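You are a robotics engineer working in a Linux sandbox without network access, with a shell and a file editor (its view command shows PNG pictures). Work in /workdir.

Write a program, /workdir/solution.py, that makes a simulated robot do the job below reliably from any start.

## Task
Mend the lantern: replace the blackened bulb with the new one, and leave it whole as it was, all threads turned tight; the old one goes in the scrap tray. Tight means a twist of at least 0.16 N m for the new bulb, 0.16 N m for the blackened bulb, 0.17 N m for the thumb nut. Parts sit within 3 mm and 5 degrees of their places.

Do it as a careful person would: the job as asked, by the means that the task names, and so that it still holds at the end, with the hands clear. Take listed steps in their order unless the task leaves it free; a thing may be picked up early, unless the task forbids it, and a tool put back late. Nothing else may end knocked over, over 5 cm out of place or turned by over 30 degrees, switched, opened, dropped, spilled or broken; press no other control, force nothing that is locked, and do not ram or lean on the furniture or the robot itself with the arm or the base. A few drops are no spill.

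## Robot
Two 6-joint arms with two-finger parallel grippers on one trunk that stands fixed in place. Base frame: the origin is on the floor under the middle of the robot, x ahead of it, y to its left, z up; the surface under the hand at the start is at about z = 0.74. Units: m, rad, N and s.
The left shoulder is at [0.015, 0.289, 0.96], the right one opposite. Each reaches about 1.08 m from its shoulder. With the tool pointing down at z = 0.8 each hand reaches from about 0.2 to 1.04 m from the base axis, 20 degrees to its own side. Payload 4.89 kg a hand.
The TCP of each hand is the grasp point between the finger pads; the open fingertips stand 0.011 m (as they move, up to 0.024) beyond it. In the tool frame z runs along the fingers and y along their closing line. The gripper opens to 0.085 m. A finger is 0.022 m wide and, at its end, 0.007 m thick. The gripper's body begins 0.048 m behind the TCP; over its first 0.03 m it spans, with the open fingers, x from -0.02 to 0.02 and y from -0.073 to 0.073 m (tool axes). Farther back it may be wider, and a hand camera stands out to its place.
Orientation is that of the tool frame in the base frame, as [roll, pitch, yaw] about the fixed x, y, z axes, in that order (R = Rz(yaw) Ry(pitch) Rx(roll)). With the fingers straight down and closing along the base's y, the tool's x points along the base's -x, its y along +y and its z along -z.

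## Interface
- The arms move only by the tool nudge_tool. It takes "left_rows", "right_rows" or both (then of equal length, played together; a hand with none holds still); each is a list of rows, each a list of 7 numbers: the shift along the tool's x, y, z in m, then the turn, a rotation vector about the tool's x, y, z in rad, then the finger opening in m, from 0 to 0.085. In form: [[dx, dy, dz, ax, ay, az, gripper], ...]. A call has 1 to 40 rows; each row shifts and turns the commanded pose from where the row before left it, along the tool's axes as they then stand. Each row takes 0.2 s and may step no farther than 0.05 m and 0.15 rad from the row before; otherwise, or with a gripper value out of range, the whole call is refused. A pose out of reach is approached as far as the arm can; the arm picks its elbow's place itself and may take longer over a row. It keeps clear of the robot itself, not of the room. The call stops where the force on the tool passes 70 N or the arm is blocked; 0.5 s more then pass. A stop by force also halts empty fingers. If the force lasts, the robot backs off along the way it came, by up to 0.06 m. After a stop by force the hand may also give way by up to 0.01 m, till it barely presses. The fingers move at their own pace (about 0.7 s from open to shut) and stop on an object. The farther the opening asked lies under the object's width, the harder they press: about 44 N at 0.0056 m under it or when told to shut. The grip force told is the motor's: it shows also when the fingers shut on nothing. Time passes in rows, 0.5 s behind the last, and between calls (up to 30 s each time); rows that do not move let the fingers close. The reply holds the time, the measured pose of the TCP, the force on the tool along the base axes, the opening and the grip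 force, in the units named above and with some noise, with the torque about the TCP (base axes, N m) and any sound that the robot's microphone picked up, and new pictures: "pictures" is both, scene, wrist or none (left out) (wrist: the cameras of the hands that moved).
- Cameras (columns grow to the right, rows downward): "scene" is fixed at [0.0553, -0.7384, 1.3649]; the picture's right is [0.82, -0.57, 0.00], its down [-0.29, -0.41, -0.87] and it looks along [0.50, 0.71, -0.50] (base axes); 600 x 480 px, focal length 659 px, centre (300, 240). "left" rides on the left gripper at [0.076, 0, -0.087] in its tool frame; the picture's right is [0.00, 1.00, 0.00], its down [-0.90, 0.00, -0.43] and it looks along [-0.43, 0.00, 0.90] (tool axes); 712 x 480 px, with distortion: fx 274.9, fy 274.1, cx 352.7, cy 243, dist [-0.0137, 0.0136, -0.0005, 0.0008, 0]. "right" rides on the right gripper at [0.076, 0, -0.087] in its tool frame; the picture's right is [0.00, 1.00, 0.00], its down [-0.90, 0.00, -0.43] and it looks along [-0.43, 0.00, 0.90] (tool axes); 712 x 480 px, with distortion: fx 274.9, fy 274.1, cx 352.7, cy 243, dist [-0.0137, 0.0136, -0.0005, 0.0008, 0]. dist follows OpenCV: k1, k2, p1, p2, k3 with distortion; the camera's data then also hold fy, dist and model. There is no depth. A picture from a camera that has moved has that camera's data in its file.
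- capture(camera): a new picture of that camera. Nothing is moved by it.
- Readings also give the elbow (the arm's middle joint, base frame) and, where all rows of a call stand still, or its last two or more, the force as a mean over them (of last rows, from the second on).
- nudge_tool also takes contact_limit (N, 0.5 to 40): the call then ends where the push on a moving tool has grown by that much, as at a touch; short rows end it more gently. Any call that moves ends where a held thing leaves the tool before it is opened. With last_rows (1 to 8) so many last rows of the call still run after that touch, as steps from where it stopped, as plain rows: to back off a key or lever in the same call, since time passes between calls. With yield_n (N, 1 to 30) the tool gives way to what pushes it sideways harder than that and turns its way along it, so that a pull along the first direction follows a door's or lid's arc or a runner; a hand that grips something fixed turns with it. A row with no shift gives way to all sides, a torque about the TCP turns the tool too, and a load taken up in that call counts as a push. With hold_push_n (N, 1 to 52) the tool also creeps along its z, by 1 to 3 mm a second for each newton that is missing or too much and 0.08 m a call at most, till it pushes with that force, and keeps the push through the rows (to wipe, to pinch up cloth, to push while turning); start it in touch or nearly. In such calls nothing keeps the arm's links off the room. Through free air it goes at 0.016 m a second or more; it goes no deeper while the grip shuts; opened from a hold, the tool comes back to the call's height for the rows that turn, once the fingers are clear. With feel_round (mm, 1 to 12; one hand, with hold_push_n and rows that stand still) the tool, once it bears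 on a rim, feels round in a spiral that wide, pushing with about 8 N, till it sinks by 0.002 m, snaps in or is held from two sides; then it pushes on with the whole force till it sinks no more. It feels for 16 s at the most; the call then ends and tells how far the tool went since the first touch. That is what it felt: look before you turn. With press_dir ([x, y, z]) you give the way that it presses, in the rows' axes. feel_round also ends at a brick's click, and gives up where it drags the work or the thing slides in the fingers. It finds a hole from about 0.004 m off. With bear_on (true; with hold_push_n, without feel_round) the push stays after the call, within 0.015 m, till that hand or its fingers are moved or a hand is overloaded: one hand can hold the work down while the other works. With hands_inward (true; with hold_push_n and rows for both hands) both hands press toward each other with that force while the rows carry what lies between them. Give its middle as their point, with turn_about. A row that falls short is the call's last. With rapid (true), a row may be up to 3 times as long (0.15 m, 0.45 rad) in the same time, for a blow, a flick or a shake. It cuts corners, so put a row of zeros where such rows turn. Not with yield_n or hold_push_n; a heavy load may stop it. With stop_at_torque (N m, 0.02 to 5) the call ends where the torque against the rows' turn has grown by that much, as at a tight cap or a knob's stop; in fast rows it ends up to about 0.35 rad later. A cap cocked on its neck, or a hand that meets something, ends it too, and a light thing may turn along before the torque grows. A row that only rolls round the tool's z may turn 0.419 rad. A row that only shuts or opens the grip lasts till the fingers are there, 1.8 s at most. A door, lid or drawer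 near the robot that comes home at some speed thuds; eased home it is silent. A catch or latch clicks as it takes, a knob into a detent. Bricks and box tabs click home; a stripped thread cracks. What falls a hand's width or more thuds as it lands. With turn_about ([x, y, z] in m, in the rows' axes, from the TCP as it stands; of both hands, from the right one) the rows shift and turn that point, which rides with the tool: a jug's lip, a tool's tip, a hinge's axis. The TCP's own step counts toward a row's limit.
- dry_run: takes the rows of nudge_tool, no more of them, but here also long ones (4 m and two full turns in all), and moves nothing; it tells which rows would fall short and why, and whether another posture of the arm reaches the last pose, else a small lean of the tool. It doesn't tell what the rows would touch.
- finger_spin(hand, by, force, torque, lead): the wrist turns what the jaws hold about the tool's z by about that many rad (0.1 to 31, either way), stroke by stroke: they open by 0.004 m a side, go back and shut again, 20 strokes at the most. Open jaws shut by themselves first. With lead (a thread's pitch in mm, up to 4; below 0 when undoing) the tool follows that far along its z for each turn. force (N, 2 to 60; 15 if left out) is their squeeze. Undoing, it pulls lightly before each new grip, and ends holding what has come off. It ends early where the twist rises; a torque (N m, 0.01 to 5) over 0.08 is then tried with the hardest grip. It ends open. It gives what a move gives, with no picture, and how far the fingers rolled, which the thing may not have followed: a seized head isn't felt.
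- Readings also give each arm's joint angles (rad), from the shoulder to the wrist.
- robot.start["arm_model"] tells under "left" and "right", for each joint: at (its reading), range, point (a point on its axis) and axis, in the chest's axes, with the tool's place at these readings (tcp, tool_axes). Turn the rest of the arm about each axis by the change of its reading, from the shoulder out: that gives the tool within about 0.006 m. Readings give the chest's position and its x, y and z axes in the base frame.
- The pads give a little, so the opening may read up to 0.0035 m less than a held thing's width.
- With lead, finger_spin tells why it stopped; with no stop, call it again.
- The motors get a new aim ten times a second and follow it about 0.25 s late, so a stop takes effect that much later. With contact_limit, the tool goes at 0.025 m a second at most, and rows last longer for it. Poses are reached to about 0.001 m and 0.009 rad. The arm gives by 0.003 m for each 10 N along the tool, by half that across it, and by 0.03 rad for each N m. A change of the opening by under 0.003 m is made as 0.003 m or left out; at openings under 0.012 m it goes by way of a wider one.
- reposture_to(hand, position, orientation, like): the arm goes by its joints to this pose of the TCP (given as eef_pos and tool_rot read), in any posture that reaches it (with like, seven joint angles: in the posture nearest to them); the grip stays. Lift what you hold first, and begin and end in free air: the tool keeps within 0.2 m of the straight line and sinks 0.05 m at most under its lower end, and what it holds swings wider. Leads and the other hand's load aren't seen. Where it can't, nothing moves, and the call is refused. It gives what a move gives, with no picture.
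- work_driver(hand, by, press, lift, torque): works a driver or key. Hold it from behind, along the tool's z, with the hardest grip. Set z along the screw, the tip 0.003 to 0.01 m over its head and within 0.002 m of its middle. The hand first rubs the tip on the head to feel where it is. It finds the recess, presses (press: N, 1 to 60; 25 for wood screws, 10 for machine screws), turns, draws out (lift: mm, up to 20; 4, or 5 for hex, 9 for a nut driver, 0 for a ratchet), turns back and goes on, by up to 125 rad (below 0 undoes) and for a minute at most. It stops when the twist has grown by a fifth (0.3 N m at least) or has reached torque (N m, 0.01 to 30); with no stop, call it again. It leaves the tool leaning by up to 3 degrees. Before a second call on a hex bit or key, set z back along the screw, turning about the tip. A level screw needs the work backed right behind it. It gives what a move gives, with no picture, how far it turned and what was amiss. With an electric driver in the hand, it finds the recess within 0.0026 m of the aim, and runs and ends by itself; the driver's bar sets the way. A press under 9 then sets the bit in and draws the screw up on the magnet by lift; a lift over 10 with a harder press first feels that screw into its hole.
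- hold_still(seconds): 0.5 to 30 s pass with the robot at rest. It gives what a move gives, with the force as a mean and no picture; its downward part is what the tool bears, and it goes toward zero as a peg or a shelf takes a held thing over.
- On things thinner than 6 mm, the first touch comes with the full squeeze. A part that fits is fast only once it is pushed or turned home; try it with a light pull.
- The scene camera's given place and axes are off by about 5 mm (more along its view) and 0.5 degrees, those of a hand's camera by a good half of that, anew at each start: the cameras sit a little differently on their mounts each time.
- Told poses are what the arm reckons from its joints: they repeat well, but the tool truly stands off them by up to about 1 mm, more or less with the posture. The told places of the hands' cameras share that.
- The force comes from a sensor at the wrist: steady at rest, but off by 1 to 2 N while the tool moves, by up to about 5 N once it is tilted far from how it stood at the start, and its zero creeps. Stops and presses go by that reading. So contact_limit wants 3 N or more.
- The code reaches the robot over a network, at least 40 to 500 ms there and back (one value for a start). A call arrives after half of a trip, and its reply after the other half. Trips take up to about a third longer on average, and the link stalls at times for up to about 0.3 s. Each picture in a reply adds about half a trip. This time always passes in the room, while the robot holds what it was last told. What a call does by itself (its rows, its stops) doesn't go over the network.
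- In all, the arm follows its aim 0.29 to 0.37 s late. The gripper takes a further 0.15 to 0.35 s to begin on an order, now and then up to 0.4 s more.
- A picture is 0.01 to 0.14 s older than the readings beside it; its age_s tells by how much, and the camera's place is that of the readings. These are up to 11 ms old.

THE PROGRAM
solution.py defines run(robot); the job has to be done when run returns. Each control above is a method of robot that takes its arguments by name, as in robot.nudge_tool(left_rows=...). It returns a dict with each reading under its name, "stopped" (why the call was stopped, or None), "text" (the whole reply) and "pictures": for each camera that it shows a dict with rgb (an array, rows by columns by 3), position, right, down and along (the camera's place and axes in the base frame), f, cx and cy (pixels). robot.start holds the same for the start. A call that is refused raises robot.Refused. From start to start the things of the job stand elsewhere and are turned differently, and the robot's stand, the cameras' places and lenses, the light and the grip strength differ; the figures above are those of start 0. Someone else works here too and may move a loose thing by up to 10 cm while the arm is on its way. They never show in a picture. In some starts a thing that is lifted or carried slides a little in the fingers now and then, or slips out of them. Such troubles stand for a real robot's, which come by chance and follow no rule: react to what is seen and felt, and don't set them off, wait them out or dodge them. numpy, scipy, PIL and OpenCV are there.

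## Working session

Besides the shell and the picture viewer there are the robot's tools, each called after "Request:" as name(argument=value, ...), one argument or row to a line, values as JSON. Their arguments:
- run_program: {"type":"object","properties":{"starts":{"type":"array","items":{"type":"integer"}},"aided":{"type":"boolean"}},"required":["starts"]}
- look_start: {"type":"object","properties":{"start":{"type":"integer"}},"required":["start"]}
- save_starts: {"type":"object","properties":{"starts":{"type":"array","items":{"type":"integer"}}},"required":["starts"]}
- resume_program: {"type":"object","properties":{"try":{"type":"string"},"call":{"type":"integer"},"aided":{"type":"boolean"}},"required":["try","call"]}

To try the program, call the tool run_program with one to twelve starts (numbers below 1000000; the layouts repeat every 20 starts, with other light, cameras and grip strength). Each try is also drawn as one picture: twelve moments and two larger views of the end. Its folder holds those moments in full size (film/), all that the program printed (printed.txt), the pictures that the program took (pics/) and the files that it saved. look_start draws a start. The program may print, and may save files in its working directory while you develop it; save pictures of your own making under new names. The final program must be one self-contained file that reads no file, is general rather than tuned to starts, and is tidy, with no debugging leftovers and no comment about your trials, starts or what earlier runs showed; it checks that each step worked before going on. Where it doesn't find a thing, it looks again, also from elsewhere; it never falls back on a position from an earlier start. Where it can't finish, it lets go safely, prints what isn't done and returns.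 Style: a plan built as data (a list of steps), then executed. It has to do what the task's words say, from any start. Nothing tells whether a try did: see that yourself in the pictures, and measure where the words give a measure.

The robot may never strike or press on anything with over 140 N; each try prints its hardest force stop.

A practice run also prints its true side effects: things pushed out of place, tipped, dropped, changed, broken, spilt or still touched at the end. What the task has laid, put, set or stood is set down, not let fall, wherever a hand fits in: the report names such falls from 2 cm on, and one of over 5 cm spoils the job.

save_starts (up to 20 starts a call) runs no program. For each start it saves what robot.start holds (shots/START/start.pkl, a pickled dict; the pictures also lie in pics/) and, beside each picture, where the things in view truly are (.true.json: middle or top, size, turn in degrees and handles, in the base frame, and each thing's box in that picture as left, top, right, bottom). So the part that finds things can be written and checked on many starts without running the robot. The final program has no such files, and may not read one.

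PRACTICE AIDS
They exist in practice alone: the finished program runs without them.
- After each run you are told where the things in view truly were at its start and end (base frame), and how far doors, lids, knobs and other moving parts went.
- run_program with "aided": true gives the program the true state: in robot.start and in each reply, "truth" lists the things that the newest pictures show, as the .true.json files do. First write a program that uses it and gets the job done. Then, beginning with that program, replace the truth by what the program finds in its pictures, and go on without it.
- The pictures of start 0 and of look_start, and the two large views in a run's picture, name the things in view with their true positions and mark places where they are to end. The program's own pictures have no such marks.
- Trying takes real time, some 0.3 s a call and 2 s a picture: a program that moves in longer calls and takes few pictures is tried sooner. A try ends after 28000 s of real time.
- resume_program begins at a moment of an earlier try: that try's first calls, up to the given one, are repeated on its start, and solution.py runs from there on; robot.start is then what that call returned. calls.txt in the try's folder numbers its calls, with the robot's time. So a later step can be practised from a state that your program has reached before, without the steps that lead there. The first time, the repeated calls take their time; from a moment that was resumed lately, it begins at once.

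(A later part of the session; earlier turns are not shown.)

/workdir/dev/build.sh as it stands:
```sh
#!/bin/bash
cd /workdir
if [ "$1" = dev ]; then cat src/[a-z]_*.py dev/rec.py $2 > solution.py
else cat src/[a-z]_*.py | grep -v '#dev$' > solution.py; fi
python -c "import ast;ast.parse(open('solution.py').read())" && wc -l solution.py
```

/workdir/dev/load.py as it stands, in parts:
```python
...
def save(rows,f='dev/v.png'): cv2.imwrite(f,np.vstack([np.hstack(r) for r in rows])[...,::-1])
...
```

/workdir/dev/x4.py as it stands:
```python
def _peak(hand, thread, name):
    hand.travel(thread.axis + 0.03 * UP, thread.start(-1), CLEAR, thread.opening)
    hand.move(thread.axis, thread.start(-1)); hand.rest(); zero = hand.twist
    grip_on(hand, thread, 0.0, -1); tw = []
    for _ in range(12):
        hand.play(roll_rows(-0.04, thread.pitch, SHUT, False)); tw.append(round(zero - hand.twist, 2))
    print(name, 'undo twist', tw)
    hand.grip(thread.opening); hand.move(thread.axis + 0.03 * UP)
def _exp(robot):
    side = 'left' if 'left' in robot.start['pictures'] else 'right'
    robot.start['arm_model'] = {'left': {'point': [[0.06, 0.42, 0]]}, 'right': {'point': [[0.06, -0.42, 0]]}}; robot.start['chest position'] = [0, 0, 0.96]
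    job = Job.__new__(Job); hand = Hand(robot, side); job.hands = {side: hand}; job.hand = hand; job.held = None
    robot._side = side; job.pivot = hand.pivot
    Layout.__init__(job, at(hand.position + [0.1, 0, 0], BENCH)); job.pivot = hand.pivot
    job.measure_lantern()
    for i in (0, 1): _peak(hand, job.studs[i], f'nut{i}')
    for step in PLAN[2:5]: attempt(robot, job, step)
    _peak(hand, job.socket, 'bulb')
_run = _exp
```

```bash
cd /workdir && sed -n 1140,1683p solution.py
```

```text
LOOKOUTS = [(-0.12, 0.0), (-0.05, 0.16), (-0.05, -0.16), (-0.2, 0.16), (-0.2, -0.16), (0.06, 0.08), (0.06, -0.08),
            (-0.05, 0.32), (-0.05, -0.32)]
ALL_ROUND = [(0.0, 0.0, 0.0), (0.0, 0.15, 0.0), (-0.15, 0.0, 0.0), (0.0, -0.15, 0.0)]


class Job(Layout):
    """The robot at work: its looking, its handling, and the steps of the plan."""

    def __init__(self, robot):
        self.hands = {side: Hand(robot, side) for side in ("left", "right")}
        super().__init__(sum(hand.position for hand in self.hands.values()) / 2)
        self.hand, self.held = self.hands["left"], None

    # Looking.

    def use_hand_for(self, place):
        """Choose the arm for a place, and move the other out of its way."""
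        side, other, away = ("left", "right", -0.65) if place[1] > 0.015 else ("right", "left", 0.65)
        self.hands[other].move(np.array([0.4, place[1] + away, 1.0]), 0.0)
        self.hand, self.pivot = self.hands[side], self.hands[side].pivot

    def look_down_on(self, place, z=0.96, yaw=0.0):
        """A picture with the camera straight over a place, as far as the arm's reach and the leaflet allow."""
        position = at(place, z) + CAMERA_OUT * heading(yaw)
        position[0] = min(position[0], self.centre[0] + 0.11)
        position -= at(position - self.pivot, 0) * self.overreach(position) / apart(position, self.pivot)
        self.hand.travel(position, yaw, min(z, CLEAR), None if self.held else WIDE_OPEN)
        return self.hand.look()

    def survey(self):
        """A picture of the whole work place."""
        self.hand.travel(at(self.centre, 1.08) - [0.1, 0, 0], 0.0, CLEAR, WIDE_OPEN)
        return self.hand.look()

    def plan_spot(self, part):
        """Survey the bench afresh and choose a spot for a part; a nut has to leave one for the cage."""
        view = self.survey()
        self.bench = BenchMap(view, self.centre)
        if self.new_bulb.place is None:
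            globe = find_part(view, NEW_BULB, self.centre, 0.3, [at(self.centre, SOCKET_TOP)])
            self.new_bulb.place = None if globe is None else at(globe, BENCH)
        if part.shape is NUT:
            self.choose_spot(self.cage)
        self.choose_spot(part)

    def search(self, find, guess):
        """Yield the places where find(view, guess) sees a thing from above: near a guess, then all round."""
        z, short = CLEAR if self.held else 0.98, [0.035, 0, 0]
        for spot in [guess] + [self.centre + [*offset, 0] for offset in LOOKOUTS]:
            found = find(self.look_down_on(spot - short, z), spot)
            if found is not None and apart(found, spot) > 0.02:
                nearer = find(self.look_down_on(found - short, z), found)
                found = found if nearer is None else nearer
            if found is not None:
                yield found

    def sight_tray(self, view, near):
        """The middle of the tray's floor, or None; its rim is noted."""
        corners = find_tray(view, near, 0.13)
        if corners is None:
            return None
        self.tray_rim = np.linspace(corners, np.roll(corners, 1, axis=0), 16, endpoint=False).reshape(-1, 3)
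        return at(corners.mean(0), TRAY_FLOOR)

    def locate_tray(self):
        guess = self.centre + [0, -0.17, 0] if self.tray is None else self.tray
        found = next(self.search(self.sight_tray, guess), None)
        if found is None:
            raise Trouble("the tray is nowhere to be seen")
        self.tray = found
        return found

    def find_pose(self, part):
        """Search for a part, and see from all sides how it lies."""
        avoid = [other.place + other.shape.waist * UP for other in self.others(part) if other.shape is part.shape]
        avoid.append(at(self.centre, SOCKET_TOP))
        guess = self.centre if part.place is None else part.place
        for waist in self.search(lambda view, near: find_part(view, part.shape, near, 0.13, avoid), guess):
            pose = read_pose([self.look_down_on(waist + offset) for offset in ALL_ROUND], part.shape, waist)
            if pose is not None:
                part.place = at(pose.waist, pose.floor)
                return pose
            avoid.append(waist)
        raise Trouble(f"the {part.name} is nowhere to be seen")

    def still_stands(self, part):
        """Whether a part stands upright where it was left; its place is set right by the look."""
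        view, found = self.look_down_on(part.place), None
        if part is self.cage:
            holes = find_ear_holes(view, part.place, BENCH + EAR_THICKNESS / 2, 0.02)
            if holes is not None:
                found, part.yaw = sum(holes) / 2, part.yaw + wrap(across(*holes) - part.yaw, math.pi)
                part.yaw = part.yaw if abs(part.yaw) < MOST_YAW else wrap(part.yaw, math.pi)
        elif part is self.new_bulb:
            found = fit_globe(view, "white", part.place + GLOBE_OVER_FOOT * UP)
        else:
            top = find_nut(view, part.place + NUT_HEIGHT * UP)
            found = None if top is None or read_lean(view, top, BENCH).tilt else top
        if found is None or apart(found, part.place) > 0.005:
            return False
        part.place = at(found, part.place[2])
        return True

    def nut_is_on(self, stud):
        view = self.look_down_on(stud.axis)
        return bool(find_discs(view, NUT, NUT_RADIUS, at(stud.axis, NUT_TOP + stud.run), 0.003, least=0.3))

    def socket_is_bare(self):
        """Whether the socket shows as a white ring round a dark hole."""
        view = self.look_down_on(self.centre)
        points = grid(at(self.centre, SOCKET_TOP), 0.02, 0.001)
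        light, out = view.sample(view.mix("light"), points), np.linalg.norm(points - points[20, 20], axis=-1)
        core, ring = np.median(light[out < 0.008]), np.median(light[(out > 0.014) & (out < 0.0175)])
        return ring > 2.2 * core

    def old_bulb_is_in_tray(self):
        view = self.look_down_on(self.locate_tray() - [0.02, 0, 0])
        globe = find_dark_globe(view, self.tray + 0.035 * UP, IN_TRAY)
        return globe is not None and apart(globe, self.tray) < IN_TRAY

    def find_knob_near(self, guess):
        """The top of the cage's knob, from two pictures, or None."""
        views = [self.look_down_on(guess + [0, aside, 0]) for aside in (-0.03, 0.03)]
        points = [find_knob(view, guess, 0.03) for view in views]
        if points[0] is None or points[1] is None:
            return None
        knob = triangulate(views, points)
        return knob if -0.015 < knob[2] - guess[2] < 0.04 else None

    def cage_is_seated(self):
        knob = self.find_knob_near(at(self.centre, KNOB_TOP))
        return knob is not None and apart(knob, self.centre) < 0.003 and knob[2] < KNOB_TOP + 0.006

    def held_nut(self):
        """Where the held nut's top is, in the tool's axes."""
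        hand = self.hand
        top = find_bore(hand.look(), hand.position - NUT_GRIP * UP)
        if top is None:
            raise Trouble("the nut does not sit right in the fingers")
        return (top - hand.position) @ hand.axes

    def held_cage(self):
        """The middle of the held cage's foot from the TCP, and its turn against the hand's.

        Where the cage has slid along the fingers, the apparent spacing of its ears tells by how much.
        """
        hand = self.hand
        view = hand.look()
        holes = find_ear_holes(view, hand.position, hand.position[2] - self.cage.reach + EAR_THICKNESS / 2, 0.03)
        if holes is None:
            raise Trouble("the cage does not hang right in the fingers")
        scale = 2 * EAR_REACH / apart(*holes)
        middle = view.eye + (sum(holes) / 2 - view.eye) * (scale if abs(scale - 1) > 0.008 else 1)
        offset, turn = middle - EAR_THICKNESS / 2 * UP - hand.position, wrap(across(*holes) - hand.yaw, math.pi)
        return offset, turn

    def held_bulb(self):
        """The middle of the held globe from the TCP."""
        hand = self.hand
        offset = trace_held_globe(hand.look(), hand.position - GLOBE_GRIP * UP) - hand.position
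        return offset

    # Handling.

    def reach(self, part, position, yaw, opening, pitch=0.0):
        """Bring the open hand down to a pose at a part, stopping at a touch."""
        hand, lean = self.hand, pitched(yaw, pitch)
        part.stands = False
        if apart(hand.position, position) < 0.01 and abs(hand.yaw - yaw) < 0.05:
            hand.move(at(position, hand.position[2]), yaw, lean, opening)
        else:
            hand.travel(at(position, max(CLEAR, position[2] + 0.03)), yaw, CLEAR, opening, lean)
        if not hand.lower(position, 6, position[2] + 0.002):
            part.blocked += (yaw,)
            raise Trouble(f"the hand met something at the {part.name}")

    def take(self, part, position, yaw):
        """Take a standing part by its top."""
        self.reach(part, position, yaw, part.opening)
        self.hand.settle(position, yaw)
        self.hand.grip(SHUT)
        if abs(self.hand.width - part.width) > 0.004:
            raise Trouble(f"the jaws did not close on the {part.name}")
        self.held, part.blocked = part, ()

    def take_as_it_lies(self, part, grip):
        """Take a fallen part and lift it; a width that fits no side of a nut means more is in the jaws."""
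        hand = self.hand
        self.reach(part, grip.position, grip.yaw, grip.opening, grip.pitch)
        hand.grip(SHUT)
        misfit = min(abs(hand.width - width) for width in NUT_WIDTHS) if part.shape is NUT else 0.0
        if not hand.holds or misfit > 0.0017:
            part.blocked += (grip.yaw,)
            raise Trouble(f"the jaws did not close rightly on the {part.name}")
        self.held, part.blocked = part, ()
        self.lift()

    def take_off(self, part, thread):
        """Unscrew a part and lift it off its thread."""
        thread.rise = thread.run if thread.rise is None else thread.rise
        self.reach(part, thread.axis, thread.start(-1), thread.opening)
        unscrew(self.hand, thread)
        self.held = part
        self.lift()

    def lift(self):
        """Raise the held part gently till it is free."""
        if self.hand.move(self.hand.position + 0.03 * UP, lean=self.hand.lean, touch=12):
            raise Trouble(f"the {self.held.name} sticks")

    def carry(self, position, yaw, pitch=0.0):
        """Carry the held part to a pose, no higher than it has to go."""
        hand, part = self.hand, self.held
        past_lantern = passing(hand.position, position, self.centre) < LANTERN_ROOM
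        hand.travel(position, yaw, max(part.over, CLEAR * past_lantern), lean=pitched(yaw, pitch))
        if not hand.holds:
            raise Dropped(f"the {part.name} is not in the hand")

    def put_down(self, pitch=0.0):
        """Lower the held part onto its spot till it bears, and let go."""
        hand, part = self.hand, self.held
        if part.spot is None and part is self.old_bulb:
            part.spot = self.locate_tray()
        elif part.spot is None:
            self.choose_spot(part)
        try:
            self.carry(part.spot + (part.reach + 0.035) * UP, part.yaw, pitch)
            hand.lower(part.spot + 0.005 * UP, 4)
            if hand.position[2] > part.spot[2] + part.reach + 0.012:
                raise Trouble(f"something is in the way of the {part.name}")
        except Trouble:
            self.bench.reserve(part.spot, 0.03)
            part.spot = None
            raise
        part.place, part.stands = part.spot, True
        self.let_go()

    def let_go(self):
        """Open the fingers and draw them up."""
        hand = self.hand
        hand.grip(min(WIDE_OPEN, hand.width + 0.018))
        self.held = None
        hand.move(hand.position + 0.05 * UP, lean=hand.lean)

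    def stand_up(self, part, pose, urge):
        """Carry a part that has fallen to an open spot, and raise its top as far as the hand can."""
        if part is self.cage and pose.tilt < 1:
            knob = self.find_knob_near(pose.waist + rings_of(CAGE, pose.tilt, pose.heading)[-1].mean(0))
            if knob is None:
                raise Trouble("the cage's knob does not show")
            square = min(YAWS, key=lambda yaw: part.dislike(yaw) + 0.05 * pose.tilt * abs(math.sin(yaw - pose.heading)))
            self.take(part, knob + KNOB_GRIP * UP, square)
            self.lift()
            self.choose_open_spot(part, 0.0, part.opening)
            self.put_down()
        else:
            grip = self.choose_grip(part, pose, urge)
            self.take_as_it_lies(part, grip)
            next_yaw = None if grip.turn or pose.tilt in (0, math.pi) else pose.heading + math.pi - grip.yaw
            self.choose_open_spot(part, grip.pitch + grip.turn, grip.opening, next_yaw)
            self.put_down(grip.pitch + grip.turn)
        part.stands = False

    def rake_out(self, nut, pose):
        """Draw a nut out of a nook where the fingers have no room round it, with their tips on its top."""
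        hand, opening, nut.blocked = self.hand, 0.004, ()
        top = pose.waist + rings_of(NUT, pose.tilt)[..., 2].max() * UP
        yaw, start, shift = self.choose_rake(nut, top + finger_length(opening) * UP, opening)
        self.reach(nut, start + 0.005 * UP, yaw, opening)
        hand.lower(start - 0.012 * UP, 4)
        hand.play([[*(shift @ hand.axes / 10), 0, 0, 0, opening]] * 10, hold_push_n=4)
        hand.move(hand.position + 0.05 * UP)

    def locate(self, part):
        """See that a part stands upright on the bench; where it does not, find it and stand it up."""
        for urge in np.linspace(0.015, 0.085, 8):
            if part.stands and self.still_stands(part):
                return
            pose = self.find_pose(part)
            part.stands = not pose.tilt and (pose.free or part is self.new_bulb)
            if not part.stands and apart(pose.waist, self.tray) < 0.12:
                self.locate_tray()
            if part.shape is NUT and len(part.blocked) > 1:
                self.rake_out(part, pose)
            elif not part.stands:
                self.stand_up(part, pose, urge)
        raise Trouble(f"the {part.name} will not stand")

    def screw_in(self, part, thread):
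        """Tighten a part; one that jams is taken off again for a new try."""
        if self.hand.position[2] > thread.axis[2] + 2 * thread.run:
            self.reach(part, thread.axis + thread.rise * UP, thread.start(1), thread.opening)
        self.held, part.place = None, thread.axis - part.reach * UP
        try:
            screw_home(self.hand, thread)
        except Jammed:
            self.take_off(part, thread)
            raise

    # Getting clear after a trouble.

    def set_aside(self):
        """Put down what is still in the hand and free to go; note where anything else was let go."""
        hand, part = self.hand, self.held
        hand.rest()
        if part is not None:
            part.place = at(hand.position, BENCH)
            if hand.holds:
                self.lift()
                self.put_down()
                part.stands = False

    def back_off(self):
        """Lower whatever is still held till it bears, open the fingers, and draw the hand clear."""
        hand = self.hand
        if self.held is not None and hand.holds:
            hand.lower(at(hand.position, BENCH), 4)
        self.held = None
        hand.grip(min(WIDE_OPEN, max(hand.opening, hand.width + 0.009)))
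        hand.move(hand.position + 0.03 * UP, lean=hand.lean, touch=15)
        hand.move(at(hand.position, max(CLEAR, hand.position[2])), lean=hand.lean)

    # The steps.

    def find_lantern(self):
        """Look for the lantern from high up, and choose the arm for it."""
        between = self.centre
        self.use_hand_for(between)
        for ahead, aside in ((0.5, 0.0), (0.5, 0.15), (0.5, -0.15), (0.62, 0.0), (0.38, 0.0)):
            self.hand.move(np.array([ahead, between[1] + aside, 1.08]), 0.0)
            self.hand.camera.bench_colour = None
            nuts = find_lantern(self.hand.look(), self.hand.position + [0.1, 0, 0], 0.3)
            if nuts:
                self.centre = at((nuts[0] + nuts[1]) / 2, BENCH)
                self.use_hand_for(self.centre)
                return
        raise Trouble("the lantern is nowhere to be seen")

    def measure_lantern(self):
        """Look at the nuts and the knob from all sides; that places them and sets the camera right."""
        hand, sightings = self.hand, []
        hand.camera.bench_colour = None
        self.survey()
        view = self.look_down_on(self.centre)
        nuts = find_lantern(view, self.centre, 0.1)
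        if not nuts:
            self.find_lantern()
            raise Trouble("the lantern is not where it seemed to be")
        points = {0: nuts[0], 1: nuts[1], "knob": at((nuts[0] + nuts[1]) / 2, KNOB_TOP)}
        turn = across(*nuts)

        def sight(view, *names):
            for name in names:
                point = (find_knob if name == "knob" else find_nut)(view, points[name])
                if point is not None:
                    sightings.append((view, name, view.project(point)))

        sight(view, 0, 1, "knob")
        hand.move(at(points["knob"], CLEAR), 0.0)
        sight(hand.look(), 0, 1)
        for index, yaw in ((0, turn - math.pi / 2), (1, turn + math.pi / 2)):
            sight(self.look_down_on(points["knob"] - 0.02 * heading(yaw), 0.95, yaw), 0, 1, "knob")
            for z, swing in ((0.85, -0.55), (0.82, 0.55)):
                hand.travel(at(points[index], z), yaw + swing, CLEAR if z > 0.83 else z, opening=0.045)
                sight(hand.look(), index)
        points, misfit = calibrate(hand.camera, sightings, points)
        if len(sightings) < 10 or misfit > 1.0:
            raise Trouble("the pictures of the lantern do not agree")
        self.place_lantern(*points.values())

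    def take_nut_off(self, index):
        """Unscrew a nut and stand it on the bench."""
        nut, stud = self.nuts[index], self.studs[index]
        if stud.rise is not None or self.nut_is_on(stud):
            self.plan_spot(nut)
            self.take_off(nut, stud)
            self.put_down()
        self.locate(nut)

    def gather_nuts(self):
        """Fetch out a nut that lay too close under the cage to be reached while that was on."""
        for nut in self.nuts:
            if not nut.stands:
                self.locate(nut)

    def take_cage_off(self):
        """Lift the cage off the lantern, if it is on it, and stand it on the bench."""
        if any(stud.rise is not None for stud in self.studs):
            raise Trouble("a thumb nut is still on")
        seated = at(self.centre, KNOB_TOP)
        knob = None if self.cage.stands else self.find_knob_near(seated)
        if knob is not None:
            self.plan_spot(self.cage)
            knob = knob if np.linalg.norm(knob - seated) > 0.004 else seated
            self.take(self.cage, knob + KNOB_GRIP * UP, self.turn)
            self.lift()
            self.put_down()
        self.locate(self.cage)

    def scrap_old_bulb(self):
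        """Unscrew the blackened bulb and set it down in the tray."""
        self.old_bulb.spot = None
        self.locate_tray()
        if self.socket.rise is not None or not self.socket_is_bare():
            self.take_off(self.old_bulb, self.socket)
            self.put_down()

    def check_tray(self):
        """See that the blackened bulb is in the tray; else fetch it from where it lies."""
        bulb = self.old_bulb
        pose = None if self.old_bulb_is_in_tray() else self.find_pose(bulb)
        if pose is not None and apart(pose.waist, self.tray) > IN_TRAY:
            bulb.spot, grip = None, self.choose_grip(bulb, pose, urge=0.0)
            self.take_as_it_lies(bulb, grip)
            bulb.spot = self.locate_tray() + 0.015 * math.sin(pose.tilt) * heading(pose.heading - grip.yaw)
            self.put_down()
            if not self.old_bulb_is_in_tray():
                raise Trouble("the blackened bulb is not in the tray")
        bulb.place = self.tray

    def put_bulb_in(self):
        """Fetch the new bulb and screw it tight into the socket."""
        hand, bulb, socket = self.hand, self.new_bulb, self.socket
        if socket.rise is None and not self.socket_is_bare():
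            socket.rise = socket.run
        if socket.rise is None:
            self.plan_spot(bulb)
            self.locate(bulb)
            expected, yaw = bulb.place + GLOBE_OVER_FOOT * UP, self.free_yaw(bulb, bulb.place)
            self.reach(bulb, expected + 0.06 * UP, yaw, bulb.opening)
            globe = fit_globe(hand.look(), "white", expected + 0.002 * UP)
            if globe is None or np.linalg.norm(globe - expected) > 0.012:
                raise Trouble("the new bulb is not where it was")
            self.take(bulb, globe + GLOBE_GRIP * UP, yaw)
            self.lift()
            self.carry(socket.axis + 0.035 * UP, socket.start(1))
            start_thread(hand, socket, at(self.centre, GLOBE_IN_SOCKET) - self.held_bulb())
        self.screw_in(bulb, socket)
        if self.socket_is_bare():
            raise Trouble("the new bulb does not show in the socket")

    def put_cage_on(self):
        """Lower the cage over the bulb and the two studs."""
        hand, cage = self.hand, self.cage
        seat = at(self.centre, CAGE_SEAT)
        if cage.stands or not self.cage_is_seated():
            self.take_cage_off()
            cage.spot = cage.place
            self.take(cage, cage.place + cage.reach * UP, cage.yaw)
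            self.carry(at(self.centre, cage.over), self.turn)
            for height in (0.07, 0.03, 0.024):
                offset, turn = self.held_cage()
                hand.settle(seat - offset + height * UP, self.turn - turn)
            if not hand.insert(seat - offset - 0.004 * UP, seat[2] - offset[2] + 0.003):
                raise Trouble("the cage does not go down over the studs")
            self.let_go()
            if not self.cage_is_seated():
                raise Trouble("the cage does not sit right")
        cage.place = seat

    def put_nut_on(self, index):
        """Fetch a nut and screw it tight onto its stud."""
        hand, nut, stud = self.hand, self.nuts[index], self.studs[index]
        if stud.rise is None and not nut.stands and self.nut_is_on(stud):
            stud.rise = stud.run
        if stud.rise is None:
            self.locate(nut)
            nut.spot, nut.yaw = nut.place, self.free_yaw(nut, nut.place)
            self.reach(nut, nut.place + (NUT_HEIGHT + 0.04) * UP, nut.yaw, nut.opening)
            top = find_bore(hand.look(), nut.place + NUT_HEIGHT * UP)
            if top is None:
                raise Trouble("the nut is not where it was")
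            self.take(nut, top + NUT_GRIP * UP, nut.yaw)
            taken = self.held_nut()
            self.carry(stud.axis + 0.028 * UP, stud.start(1))
            offset = self.held_nut()
            if np.linalg.norm(offset - taken) > 0.001:
                raise Trouble("the nut slid in the fingers")
            start_thread(hand, stud, at(stud.axis, NUT_TOP) - hand.axes @ offset)
        self.screw_in(nut, stud)
        hand.move(stud.axis + 0.03 * UP, stud.yaw)
        top = find_nut(hand.look(), at(stud.axis, NUT_TOP))
        if top is not None and apart(top, stud.axis) > 0.0015:
            self.take_off(nut, stud)
            raise Trouble("the nut stands over its seat")


@dataclass
class Step:
    what: str
    action: object
    arguments: tuple = ()
    tries: int = 8
    can_wait: bool = False  # whether the job goes on without it, as a later step sees to it again


PLAN = [
    Step("find the lantern", Job.find_lantern, tries=2),
    Step("measure the lantern", Job.measure_lantern, tries=4),
    Step("find the tray", Job.locate_tray, tries=2),
    Step("take the left nut off", Job.take_nut_off, (0,), can_wait=True),
    Step("take the right nut off", Job.take_nut_off, (1,), can_wait=True),
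    Step("take the cage off", Job.take_cage_off),
    Step("see that both nuts stand on the bench", Job.gather_nuts, can_wait=True),
    Step("put the blackened bulb in the tray", Job.scrap_old_bulb),
    Step("see that the blackened bulb is in the tray", Job.check_tray, tries=4, can_wait=True),
    Step("screw the new bulb in", Job.put_bulb_in),
    Step("put the cage on", Job.put_cage_on),
    Step("screw the left nut on", Job.put_nut_on, (0,)),
    Step("screw the right nut on", Job.put_nut_on, (1,)),
    Step("see that the blackened bulb is still in the tray", Job.check_tray, tries=4),
    Step("draw the hand clear", Job.survey),
]


def succeeds(robot, what, action, *arguments):
    """Run an action; print what went wrong, if anything did."""
    try:
        action(*arguments)
    except (Trouble, robot.Refused, np.linalg.LinAlgError, cv2.error) as trouble:
        print(f"Trying to {what}: {trouble}")
        return False
    return True


def attempt(robot, job, step):
    """Do a step, getting clear and starting it again after each trouble; True once it has worked."""
    for _ in range(step.tries):
        if succeeds(robot, step.what, step.action, job, *step.arguments):
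            return True
        for _ in range(3):
            if succeeds(robot, "set aside what is held", job.set_aside):
                break
        succeeds(robot, "back off", job.back_off)
    return False


def run(robot):
    job = Job(robot)
    for number, step in enumerate(PLAN):
        if not attempt(robot, job, step) and not step.can_wait:
            print("Not done: " + "; ".join(left.what for left in PLAN[number:]))
            return
    print("The lantern is mended.")
```

```bash
cd /workdir
cmp dev/v4/solution.py runs/036_start239/solution.py && echo same
sed 's/PLAN\[2:5\]/PLAN[2:6]/' dev/x4.py > dev/x13.py
cat dev/rec.py | head -70
tail -2 runs/036_start239/calls.txt
dev/build.sh dev dev/x13.py
```

```text
same

import pickle as _pickle, traceback as _tb
_LOG = open('log.txt', 'w'); _SHOTS = []; _N = [0]
np.set_printoptions(precision=4, suppress=True, linewidth=250)
def note(*a):
    print('#', *[round(x, 4) if isinstance(x, float) else x for x in a], file=_LOG, flush=True)
_SHORT = {'caged glass': 'C', 'new bulb': 'N', 'blackened bulb': 'O', 'thumb nut': 'n', 'scrap tray': 'T', 'bulb holder': 'H'}
class _Rec:
    def __init__(s, robot):
        s._r = robot; s.start = robot.start; s.Refused = robot.Refused; s._last = {}; s._side = 'left'; s._o = None
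    def __getattr__(s, name):
        f = getattr(s._r, name)
        def call(**k):
            r = f(**k)
            if name in ('dry_run', 'capture'):
                _N[0] += 1; return r
            _N[0] += 1
            s._side = side = 'left' if 'left_rows' in k else 'right' if 'right_rows' in k else s._side
            t = []; seen = {}
            for x in r.get('truth') or []:
                if x['name'] in _SHORT and 'centre' in x:
                    key = _SHORT[x['name']]; v = (*[round(c * 1000) for c in x['centre']], round(x['yaw']), x['tilt'])
                    seen.setdefault(key, set()).add(v)
                    if v not in s._last.get(key, ()): t.append(key + str(v).replace(' ', ''))
            s._last.update(seen)
            if (r.get(side + '_grasp_force') or 0) > 15 and r.get('truth'):
                P = np.array(r[side + '_eef_pos']); A = Rotation.from_euler('xyz', r[side + '_tool_rot']).as_matrix()
                near = [(apart(x['centre'], P), x) for x in r['truth'] if x['name'] in _SHORT and 'centre' in x and _SHORT[x['name']] in 'CNOn' and abs(P[2] - x['centre'][2] - {'C': .067, 'n': .02}.get(_SHORT[x['name']], .022)) < .03]
                if near and min(n[0] for n in near) < 0.02:
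                    x = min(near, key=lambda n: n[0])[1]; o = (np.array(x['centre']) - P) @ A * 1000
                    if s._o is not None and s._o[0] == x['name'] and (np.linalg.norm(o - s._o[1]) > 2.6 or abs(x['tilt'] - s._o[2]) > 3):
                        t.append('SLIP%s->%s,tilt%s->%s' % (s._o[1].round(1), o.round(1), s._o[2], x['tilt'])); s._o = None
                    if s._o is None or s._o[0] != x['name']: s._o = (x['name'], o, x['tilt'])
            elif (r.get(side + '_grasp_force') or 0) <= 15: s._o = None
            opt = ' '.join(f'{a[:7]}={b}' for a, b in k.items() if not a.endswith('_rows') and a != 'pictures')
            snd = [l for l in r['text'].split('\n') if 'sound' in l or 'heard' in l]
            g = lambda n: r.get(side + '_' + n)
            p = g('eef_pos') or [0, 0, 0]
            j = lambda v: ','.join(str(x) for x in v or [])
            print(_N[0], f"t{r['time']:.0f}", name[:3], opt, j([round(x * 1000, 1) for x in p]), 'y%.2f' % wrap((g('tool_rot') or [0, 0, 0])[2] - math.pi), 'F' + j(g('force')), 'M' + j(g('moment')), 'w%s' % g('grip_width'), 'g%s' % g('grasp_force'),
                  ('STOP ' + r['stopped'].split('hand): ')[-1][:40]) if r.get('stopped') else '', *snd, *t, file=_LOG, flush=True)
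            if r.get('pictures'):
                _SHOTS.append((_N[0], {a: b for a, b in r.items() if a != 'pictures'}, {c: {a: b for a, b in v.items() if a != 'rgb'} for c, v in r['pictures'].items()}))
            return r
        return call
_run = run
def run(robot):
    try: _run(_Rec(robot))
    except Exception:
        print(_tb.format_exc()[-200:]); note(_tb.format_exc())
    _pickle.dump(_SHOTS, open('log.pkl', 'wb'))
581 1136.5 s nudge_tool
582 1137.5 s nudge_tool
1781 solution.py
```

Request:
resume_program(
  try="036_start239",
  call=582,
)

```text
start 239: the program ran to its end; ended at 1652 s after 262 calls; force stops 0; side effects: none; picture: runs/037_start239/film.png
truly, at the start (base frame, m): caged glass middle [0.563, 0.14, 0.824], turned -90.0 degrees; new bulb middle [0.389, 0.165, 0.781], turned -89.0 degrees; thumb nut middle [0.563, 0.202, 0.782], turned -90.0 degrees; thumb nut middle [0.563, 0.078, 0.782], turned -90.0 degrees; blackened bulb middle [0.563, 0.14, 0.807], turned -90.0 degrees; scrap tray top [0.528, -0.03, 0.744], turned 90.0 degrees; scrap tray middle [0.528, -0.03, 0.757], turned -90.0 degrees; green bus bar middle [0.588, -0.155, 0.747], turned 0.0 degrees; socket lid middle [0.672, 0.445, 0.794], turned to -0.0 degrees (shut 0.0, open 115.0); brown mailer right inner wall middle [0.493, 0.467, 0.741], turned to 0.0 degrees (shut 90.0, open 0.0); brown bus bar middle [0.588, -0.195, 0.747], turned 0.0 degrees; brown mailer right wall top middle [0.493, 0.504, 0.741], turned to 0.0 degrees (shut 90.0, open 0.0); green sample socket middle [0.668, 0.445, 0.768], turned -90.0 degrees; blue bus bar middle [0.588, -0.235, 0.747], turned 0.0 degrees; brown mailer right outer wall middle [0.493, 0.542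, 0.741], turned to -0.0 degrees (shut 90.0, open 0.0); cartridge fuse middle [0.733, -0.21, 0.76], turned -90.0 degrees
truly, at the end (base frame, m): caged glass middle [0.497, 0.252, 0.794], turned -90.0 degrees; new bulb middle [0.563, 0.14, 0.808], turned -168.0 degrees; thumb nut middle [0.565, 0.336, 0.747], turned 86.0 degrees; thumb nut middle [0.451, 0.06, 0.747], turned -35.0 degrees; blackened bulb middle [0.527, -0.03, 0.781], turned 85.0 degrees; scrap tray top [0.528, -0.03, 0.744], turned 90.0 degrees; scrap tray middle [0.528, -0.03, 0.757], turned -90.0 degrees; bulb holder middle [0.389, 0.135, 0.75], turned -89.0 degrees; rocker switch middle [0.523, -0.42, 0.753], turned -90.0 degrees; lantern leaflet middle [0.872, 0.163, 0.873], turned -91.0 degrees; terminal block middle [0.523, -0.365, 0.747], turned -90.0 degrees; green bus bar middle [0.588, -0.155, 0.747], turned 0.0 degrees; socket lid middle [0.672, 0.445, 0.794], turned to -0.0 degrees (shut 0.0, open 115.0); green sample socket middle [0.668, 0.445, 0.768], turned -90.0 degrees; strip base middle [0.618, -0.435, 0.769], turned -90.0 degrees; brown mailer right inner wall middle [0.493, 0.467, 0.741], turned to 0.0 degrees (shut 90.0, open 0.0)
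truly, parts that move: socket lid turns from 0 (shut) to 115 (open) degrees: -0 at the start, -0 to -0 on the way, -0 at the end; brown mailer right inner wall turns from 90 (shut) to 0 (open) degrees: 0 at the start, 0 to 0 on the way, 0 at the end; brown mailer right wall top turns from 90 (shut) to 0 (open) degrees: 0 at the start, 0 to 0 on the way, 0 at the end; brown mailer right outer wall turns from 90 (shut) to 0 (open) degrees: -0 at the start, -0 to -0 on the way, -0 at the end; brown mailer right back ear turns from 90 (shut) to 0 (open) degrees: 0 at the start, 0 to 0 on the way, 0 at the end; brown mailer right front ear turns from 90 (shut) to 0 (open) degrees: -0 at the start, -0 to -0 on the way, -0 at the end; brown mailer right lid wing turns from 90 (shut) to 0 (open) degrees: 0 at the start, 0 to 0 on the way, 0 at the end
nut0 undo twist [0.33, 0.3, 0.24, 0.24, 0.22, 0.18, 0.16, 0.16, 0.16, 0.13, 0.11, 0.09]
nut1 undo twist [0.02, 0.13, 0.26, 0.2, 0.23, 0.12, 0.13, 0.18, 0.14, 0.11, 0.07, 0.05]
bulb undo twist [0.3, 0.28, 0.24, 0.22, 0.19, 0.17, 0.13, 0.1, 0.09, 0.07, 0.04, 0.04]
```

```bash
cd /workdir && cp dev/v4/solution.py solution.py && cmp solution.py runs/036_start230/solution.py && echo restored; for s in 232 236 237; do echo $s; ls runs/036_start$s/pics | grep png | tr '\n' ' '; echo; done; ls runs/036_start238/pics | grep -c png
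```

```text
restored
232
000_left.png 000_right.png 000_scene.png 004_right.png 007_right.png 010_right.png 012_right.png 015_right.png 018_right.png 021_right.png 025_right.png 029_right.png 032_right.png 036_right.png 038_right.png 041_right.png 137_right.png 139_right.png 225_right.png 227_right.png 229_right.png 231_right.png 249_right.png 251_right.png 274_right.png 283_right.png 285_right.png 287_right.png 290_right.png 292_right.png 294_right.png 296_right.png 298_right.png 300_right.png 302_right.png 305_right.png 317_right.png 352_right.png 354_right.png 364_right.png 368_right.png 370_right.png 389_right.png 391_right.png 393_right.png 395_right.png 397_right.png 399_right.png 401_right.png 404_right.png 406_right.png 408_right.png 417_right.png 421_right.png 425_right.png 434_right.png 436_right.png 438_right.png 441_right.png 447_right.png 451_right.png 559_right.png 562_right.png 565_right.png 573_right.png 577_right.png 690_right.png 693_right.png 695_right.png 697_right.png 
236
000_left.png 000_right.png 000_scene.png 004_right.png 007_right.png 010_right.png 012_right.png 015_right.png 018_right.png 021_right.png 025_right.png 028_right.png 031_right.png 035_right.png 038_right.png 040_right.png 135_right.png 138_right.png 223_right.png 225_right.png 227_right.png 229_right.png 246_right.png 248_right.png 251_right.png 253_right.png 255_right.png 257_right.png 259_right.png 261_right.png 263_right.png 286_right.png 295_right.png 298_right.png 300_right.png 302_right.png 304_right.png 306_right.png 308_right.png 310_right.png 312_right.png 314_right.png 318_right.png 327_right.png 363_right.png 365_right.png 373_right.png 377_right.png 381_right.png 389_right.png 391_right.png 393_right.png 397_right.png 404_right.png 408_right.png 521_right.png 524_right.png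 527_right.png 535_right.png 539_right.png 646_right.png 649_right.png 651_right.png 653_right.png 
237
000_left.png 000_right.png 000_scene.png 004_left.png 007_left.png 010_left.png 013_left.png 016_left.png 019_left.png 022_left.png 027_left.png 031_left.png 033_left.png 038_left.png 040_left.png 043_left.png 140_left.png 143_left.png 228_left.png 230_left.png 232_left.png 234_left.png 252_left.png 254_left.png 277_left.png 286_left.png 289_left.png 291_left.png 293_left.png 295_left.png 297_left.png 299_left.png 301_left.png 303_left.png 306_left.png 309_left.png 320_left.png 356_left.png 358_left.png 370_left.png 372_left.png 374_left.png 376_left.png 379_left.png 381_left.png 383_left.png 385_left.png 387_left.png 389_left.png 391_left.png 398_left.png 403_left.png 407_left.png 415_left.png 417_left.png 419_left.png 422_left.png 430_left.png 434_left.png 543_left.png 546_left.png 549_left.png 556_left.png 561_left.png 667_left.png 670_left.png 672_left.png 674_left.png 
57
```

```bash
cd /workdir && python - <<'E'
from PIL import Image, ImageDraw
sets=[('232','right',[364,368,370,389]),('236','right',[251,253,255,261]),('237','left',[358,370,372,379])]
W,H=440,297
im=Image.new('RGB',(W*4,H*3))
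for r,(s,c,ns) in enumerate(sets):
    for k,n in enumerate(ns):
        p=Image.open(f'runs/036_start{s}/pics/{n:03d}_{c}.png').convert('RGB').resize((W,H))
        ImageDraw.Draw(p).text((4,4),f'{s} #{n}',fill=(255,0,255))
        im.paste(p,(k*W,r*H))
im.save('dev/v4_troubles.png')
E
```

```text
(no output)
```

View /workdir/dev/v4_troubles.png

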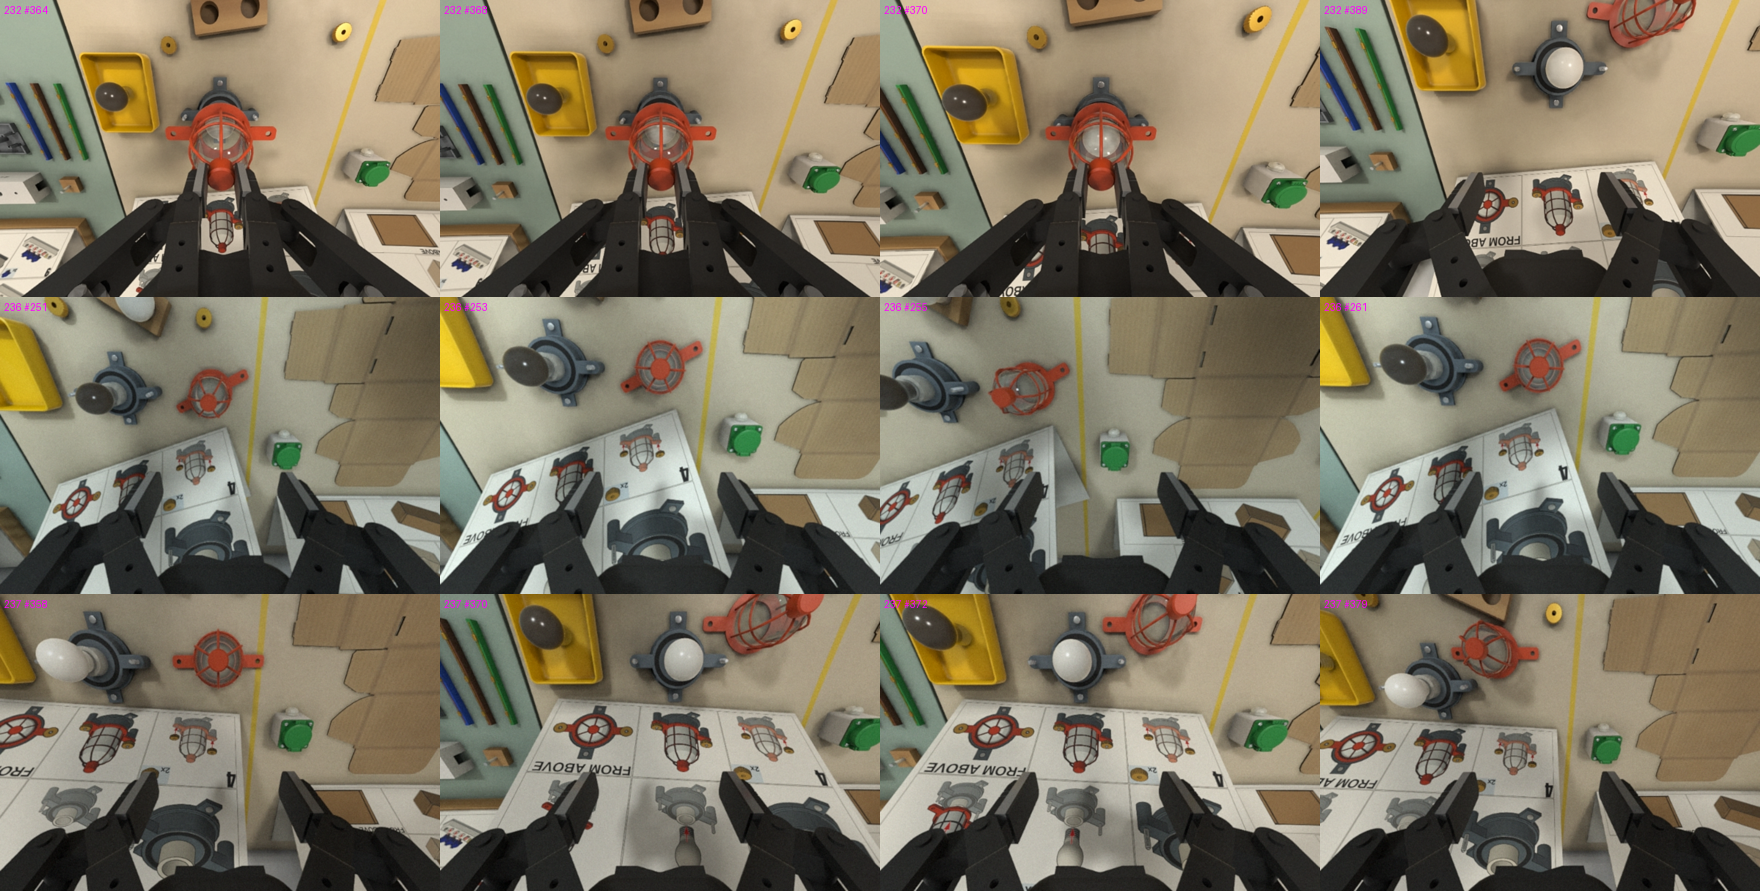

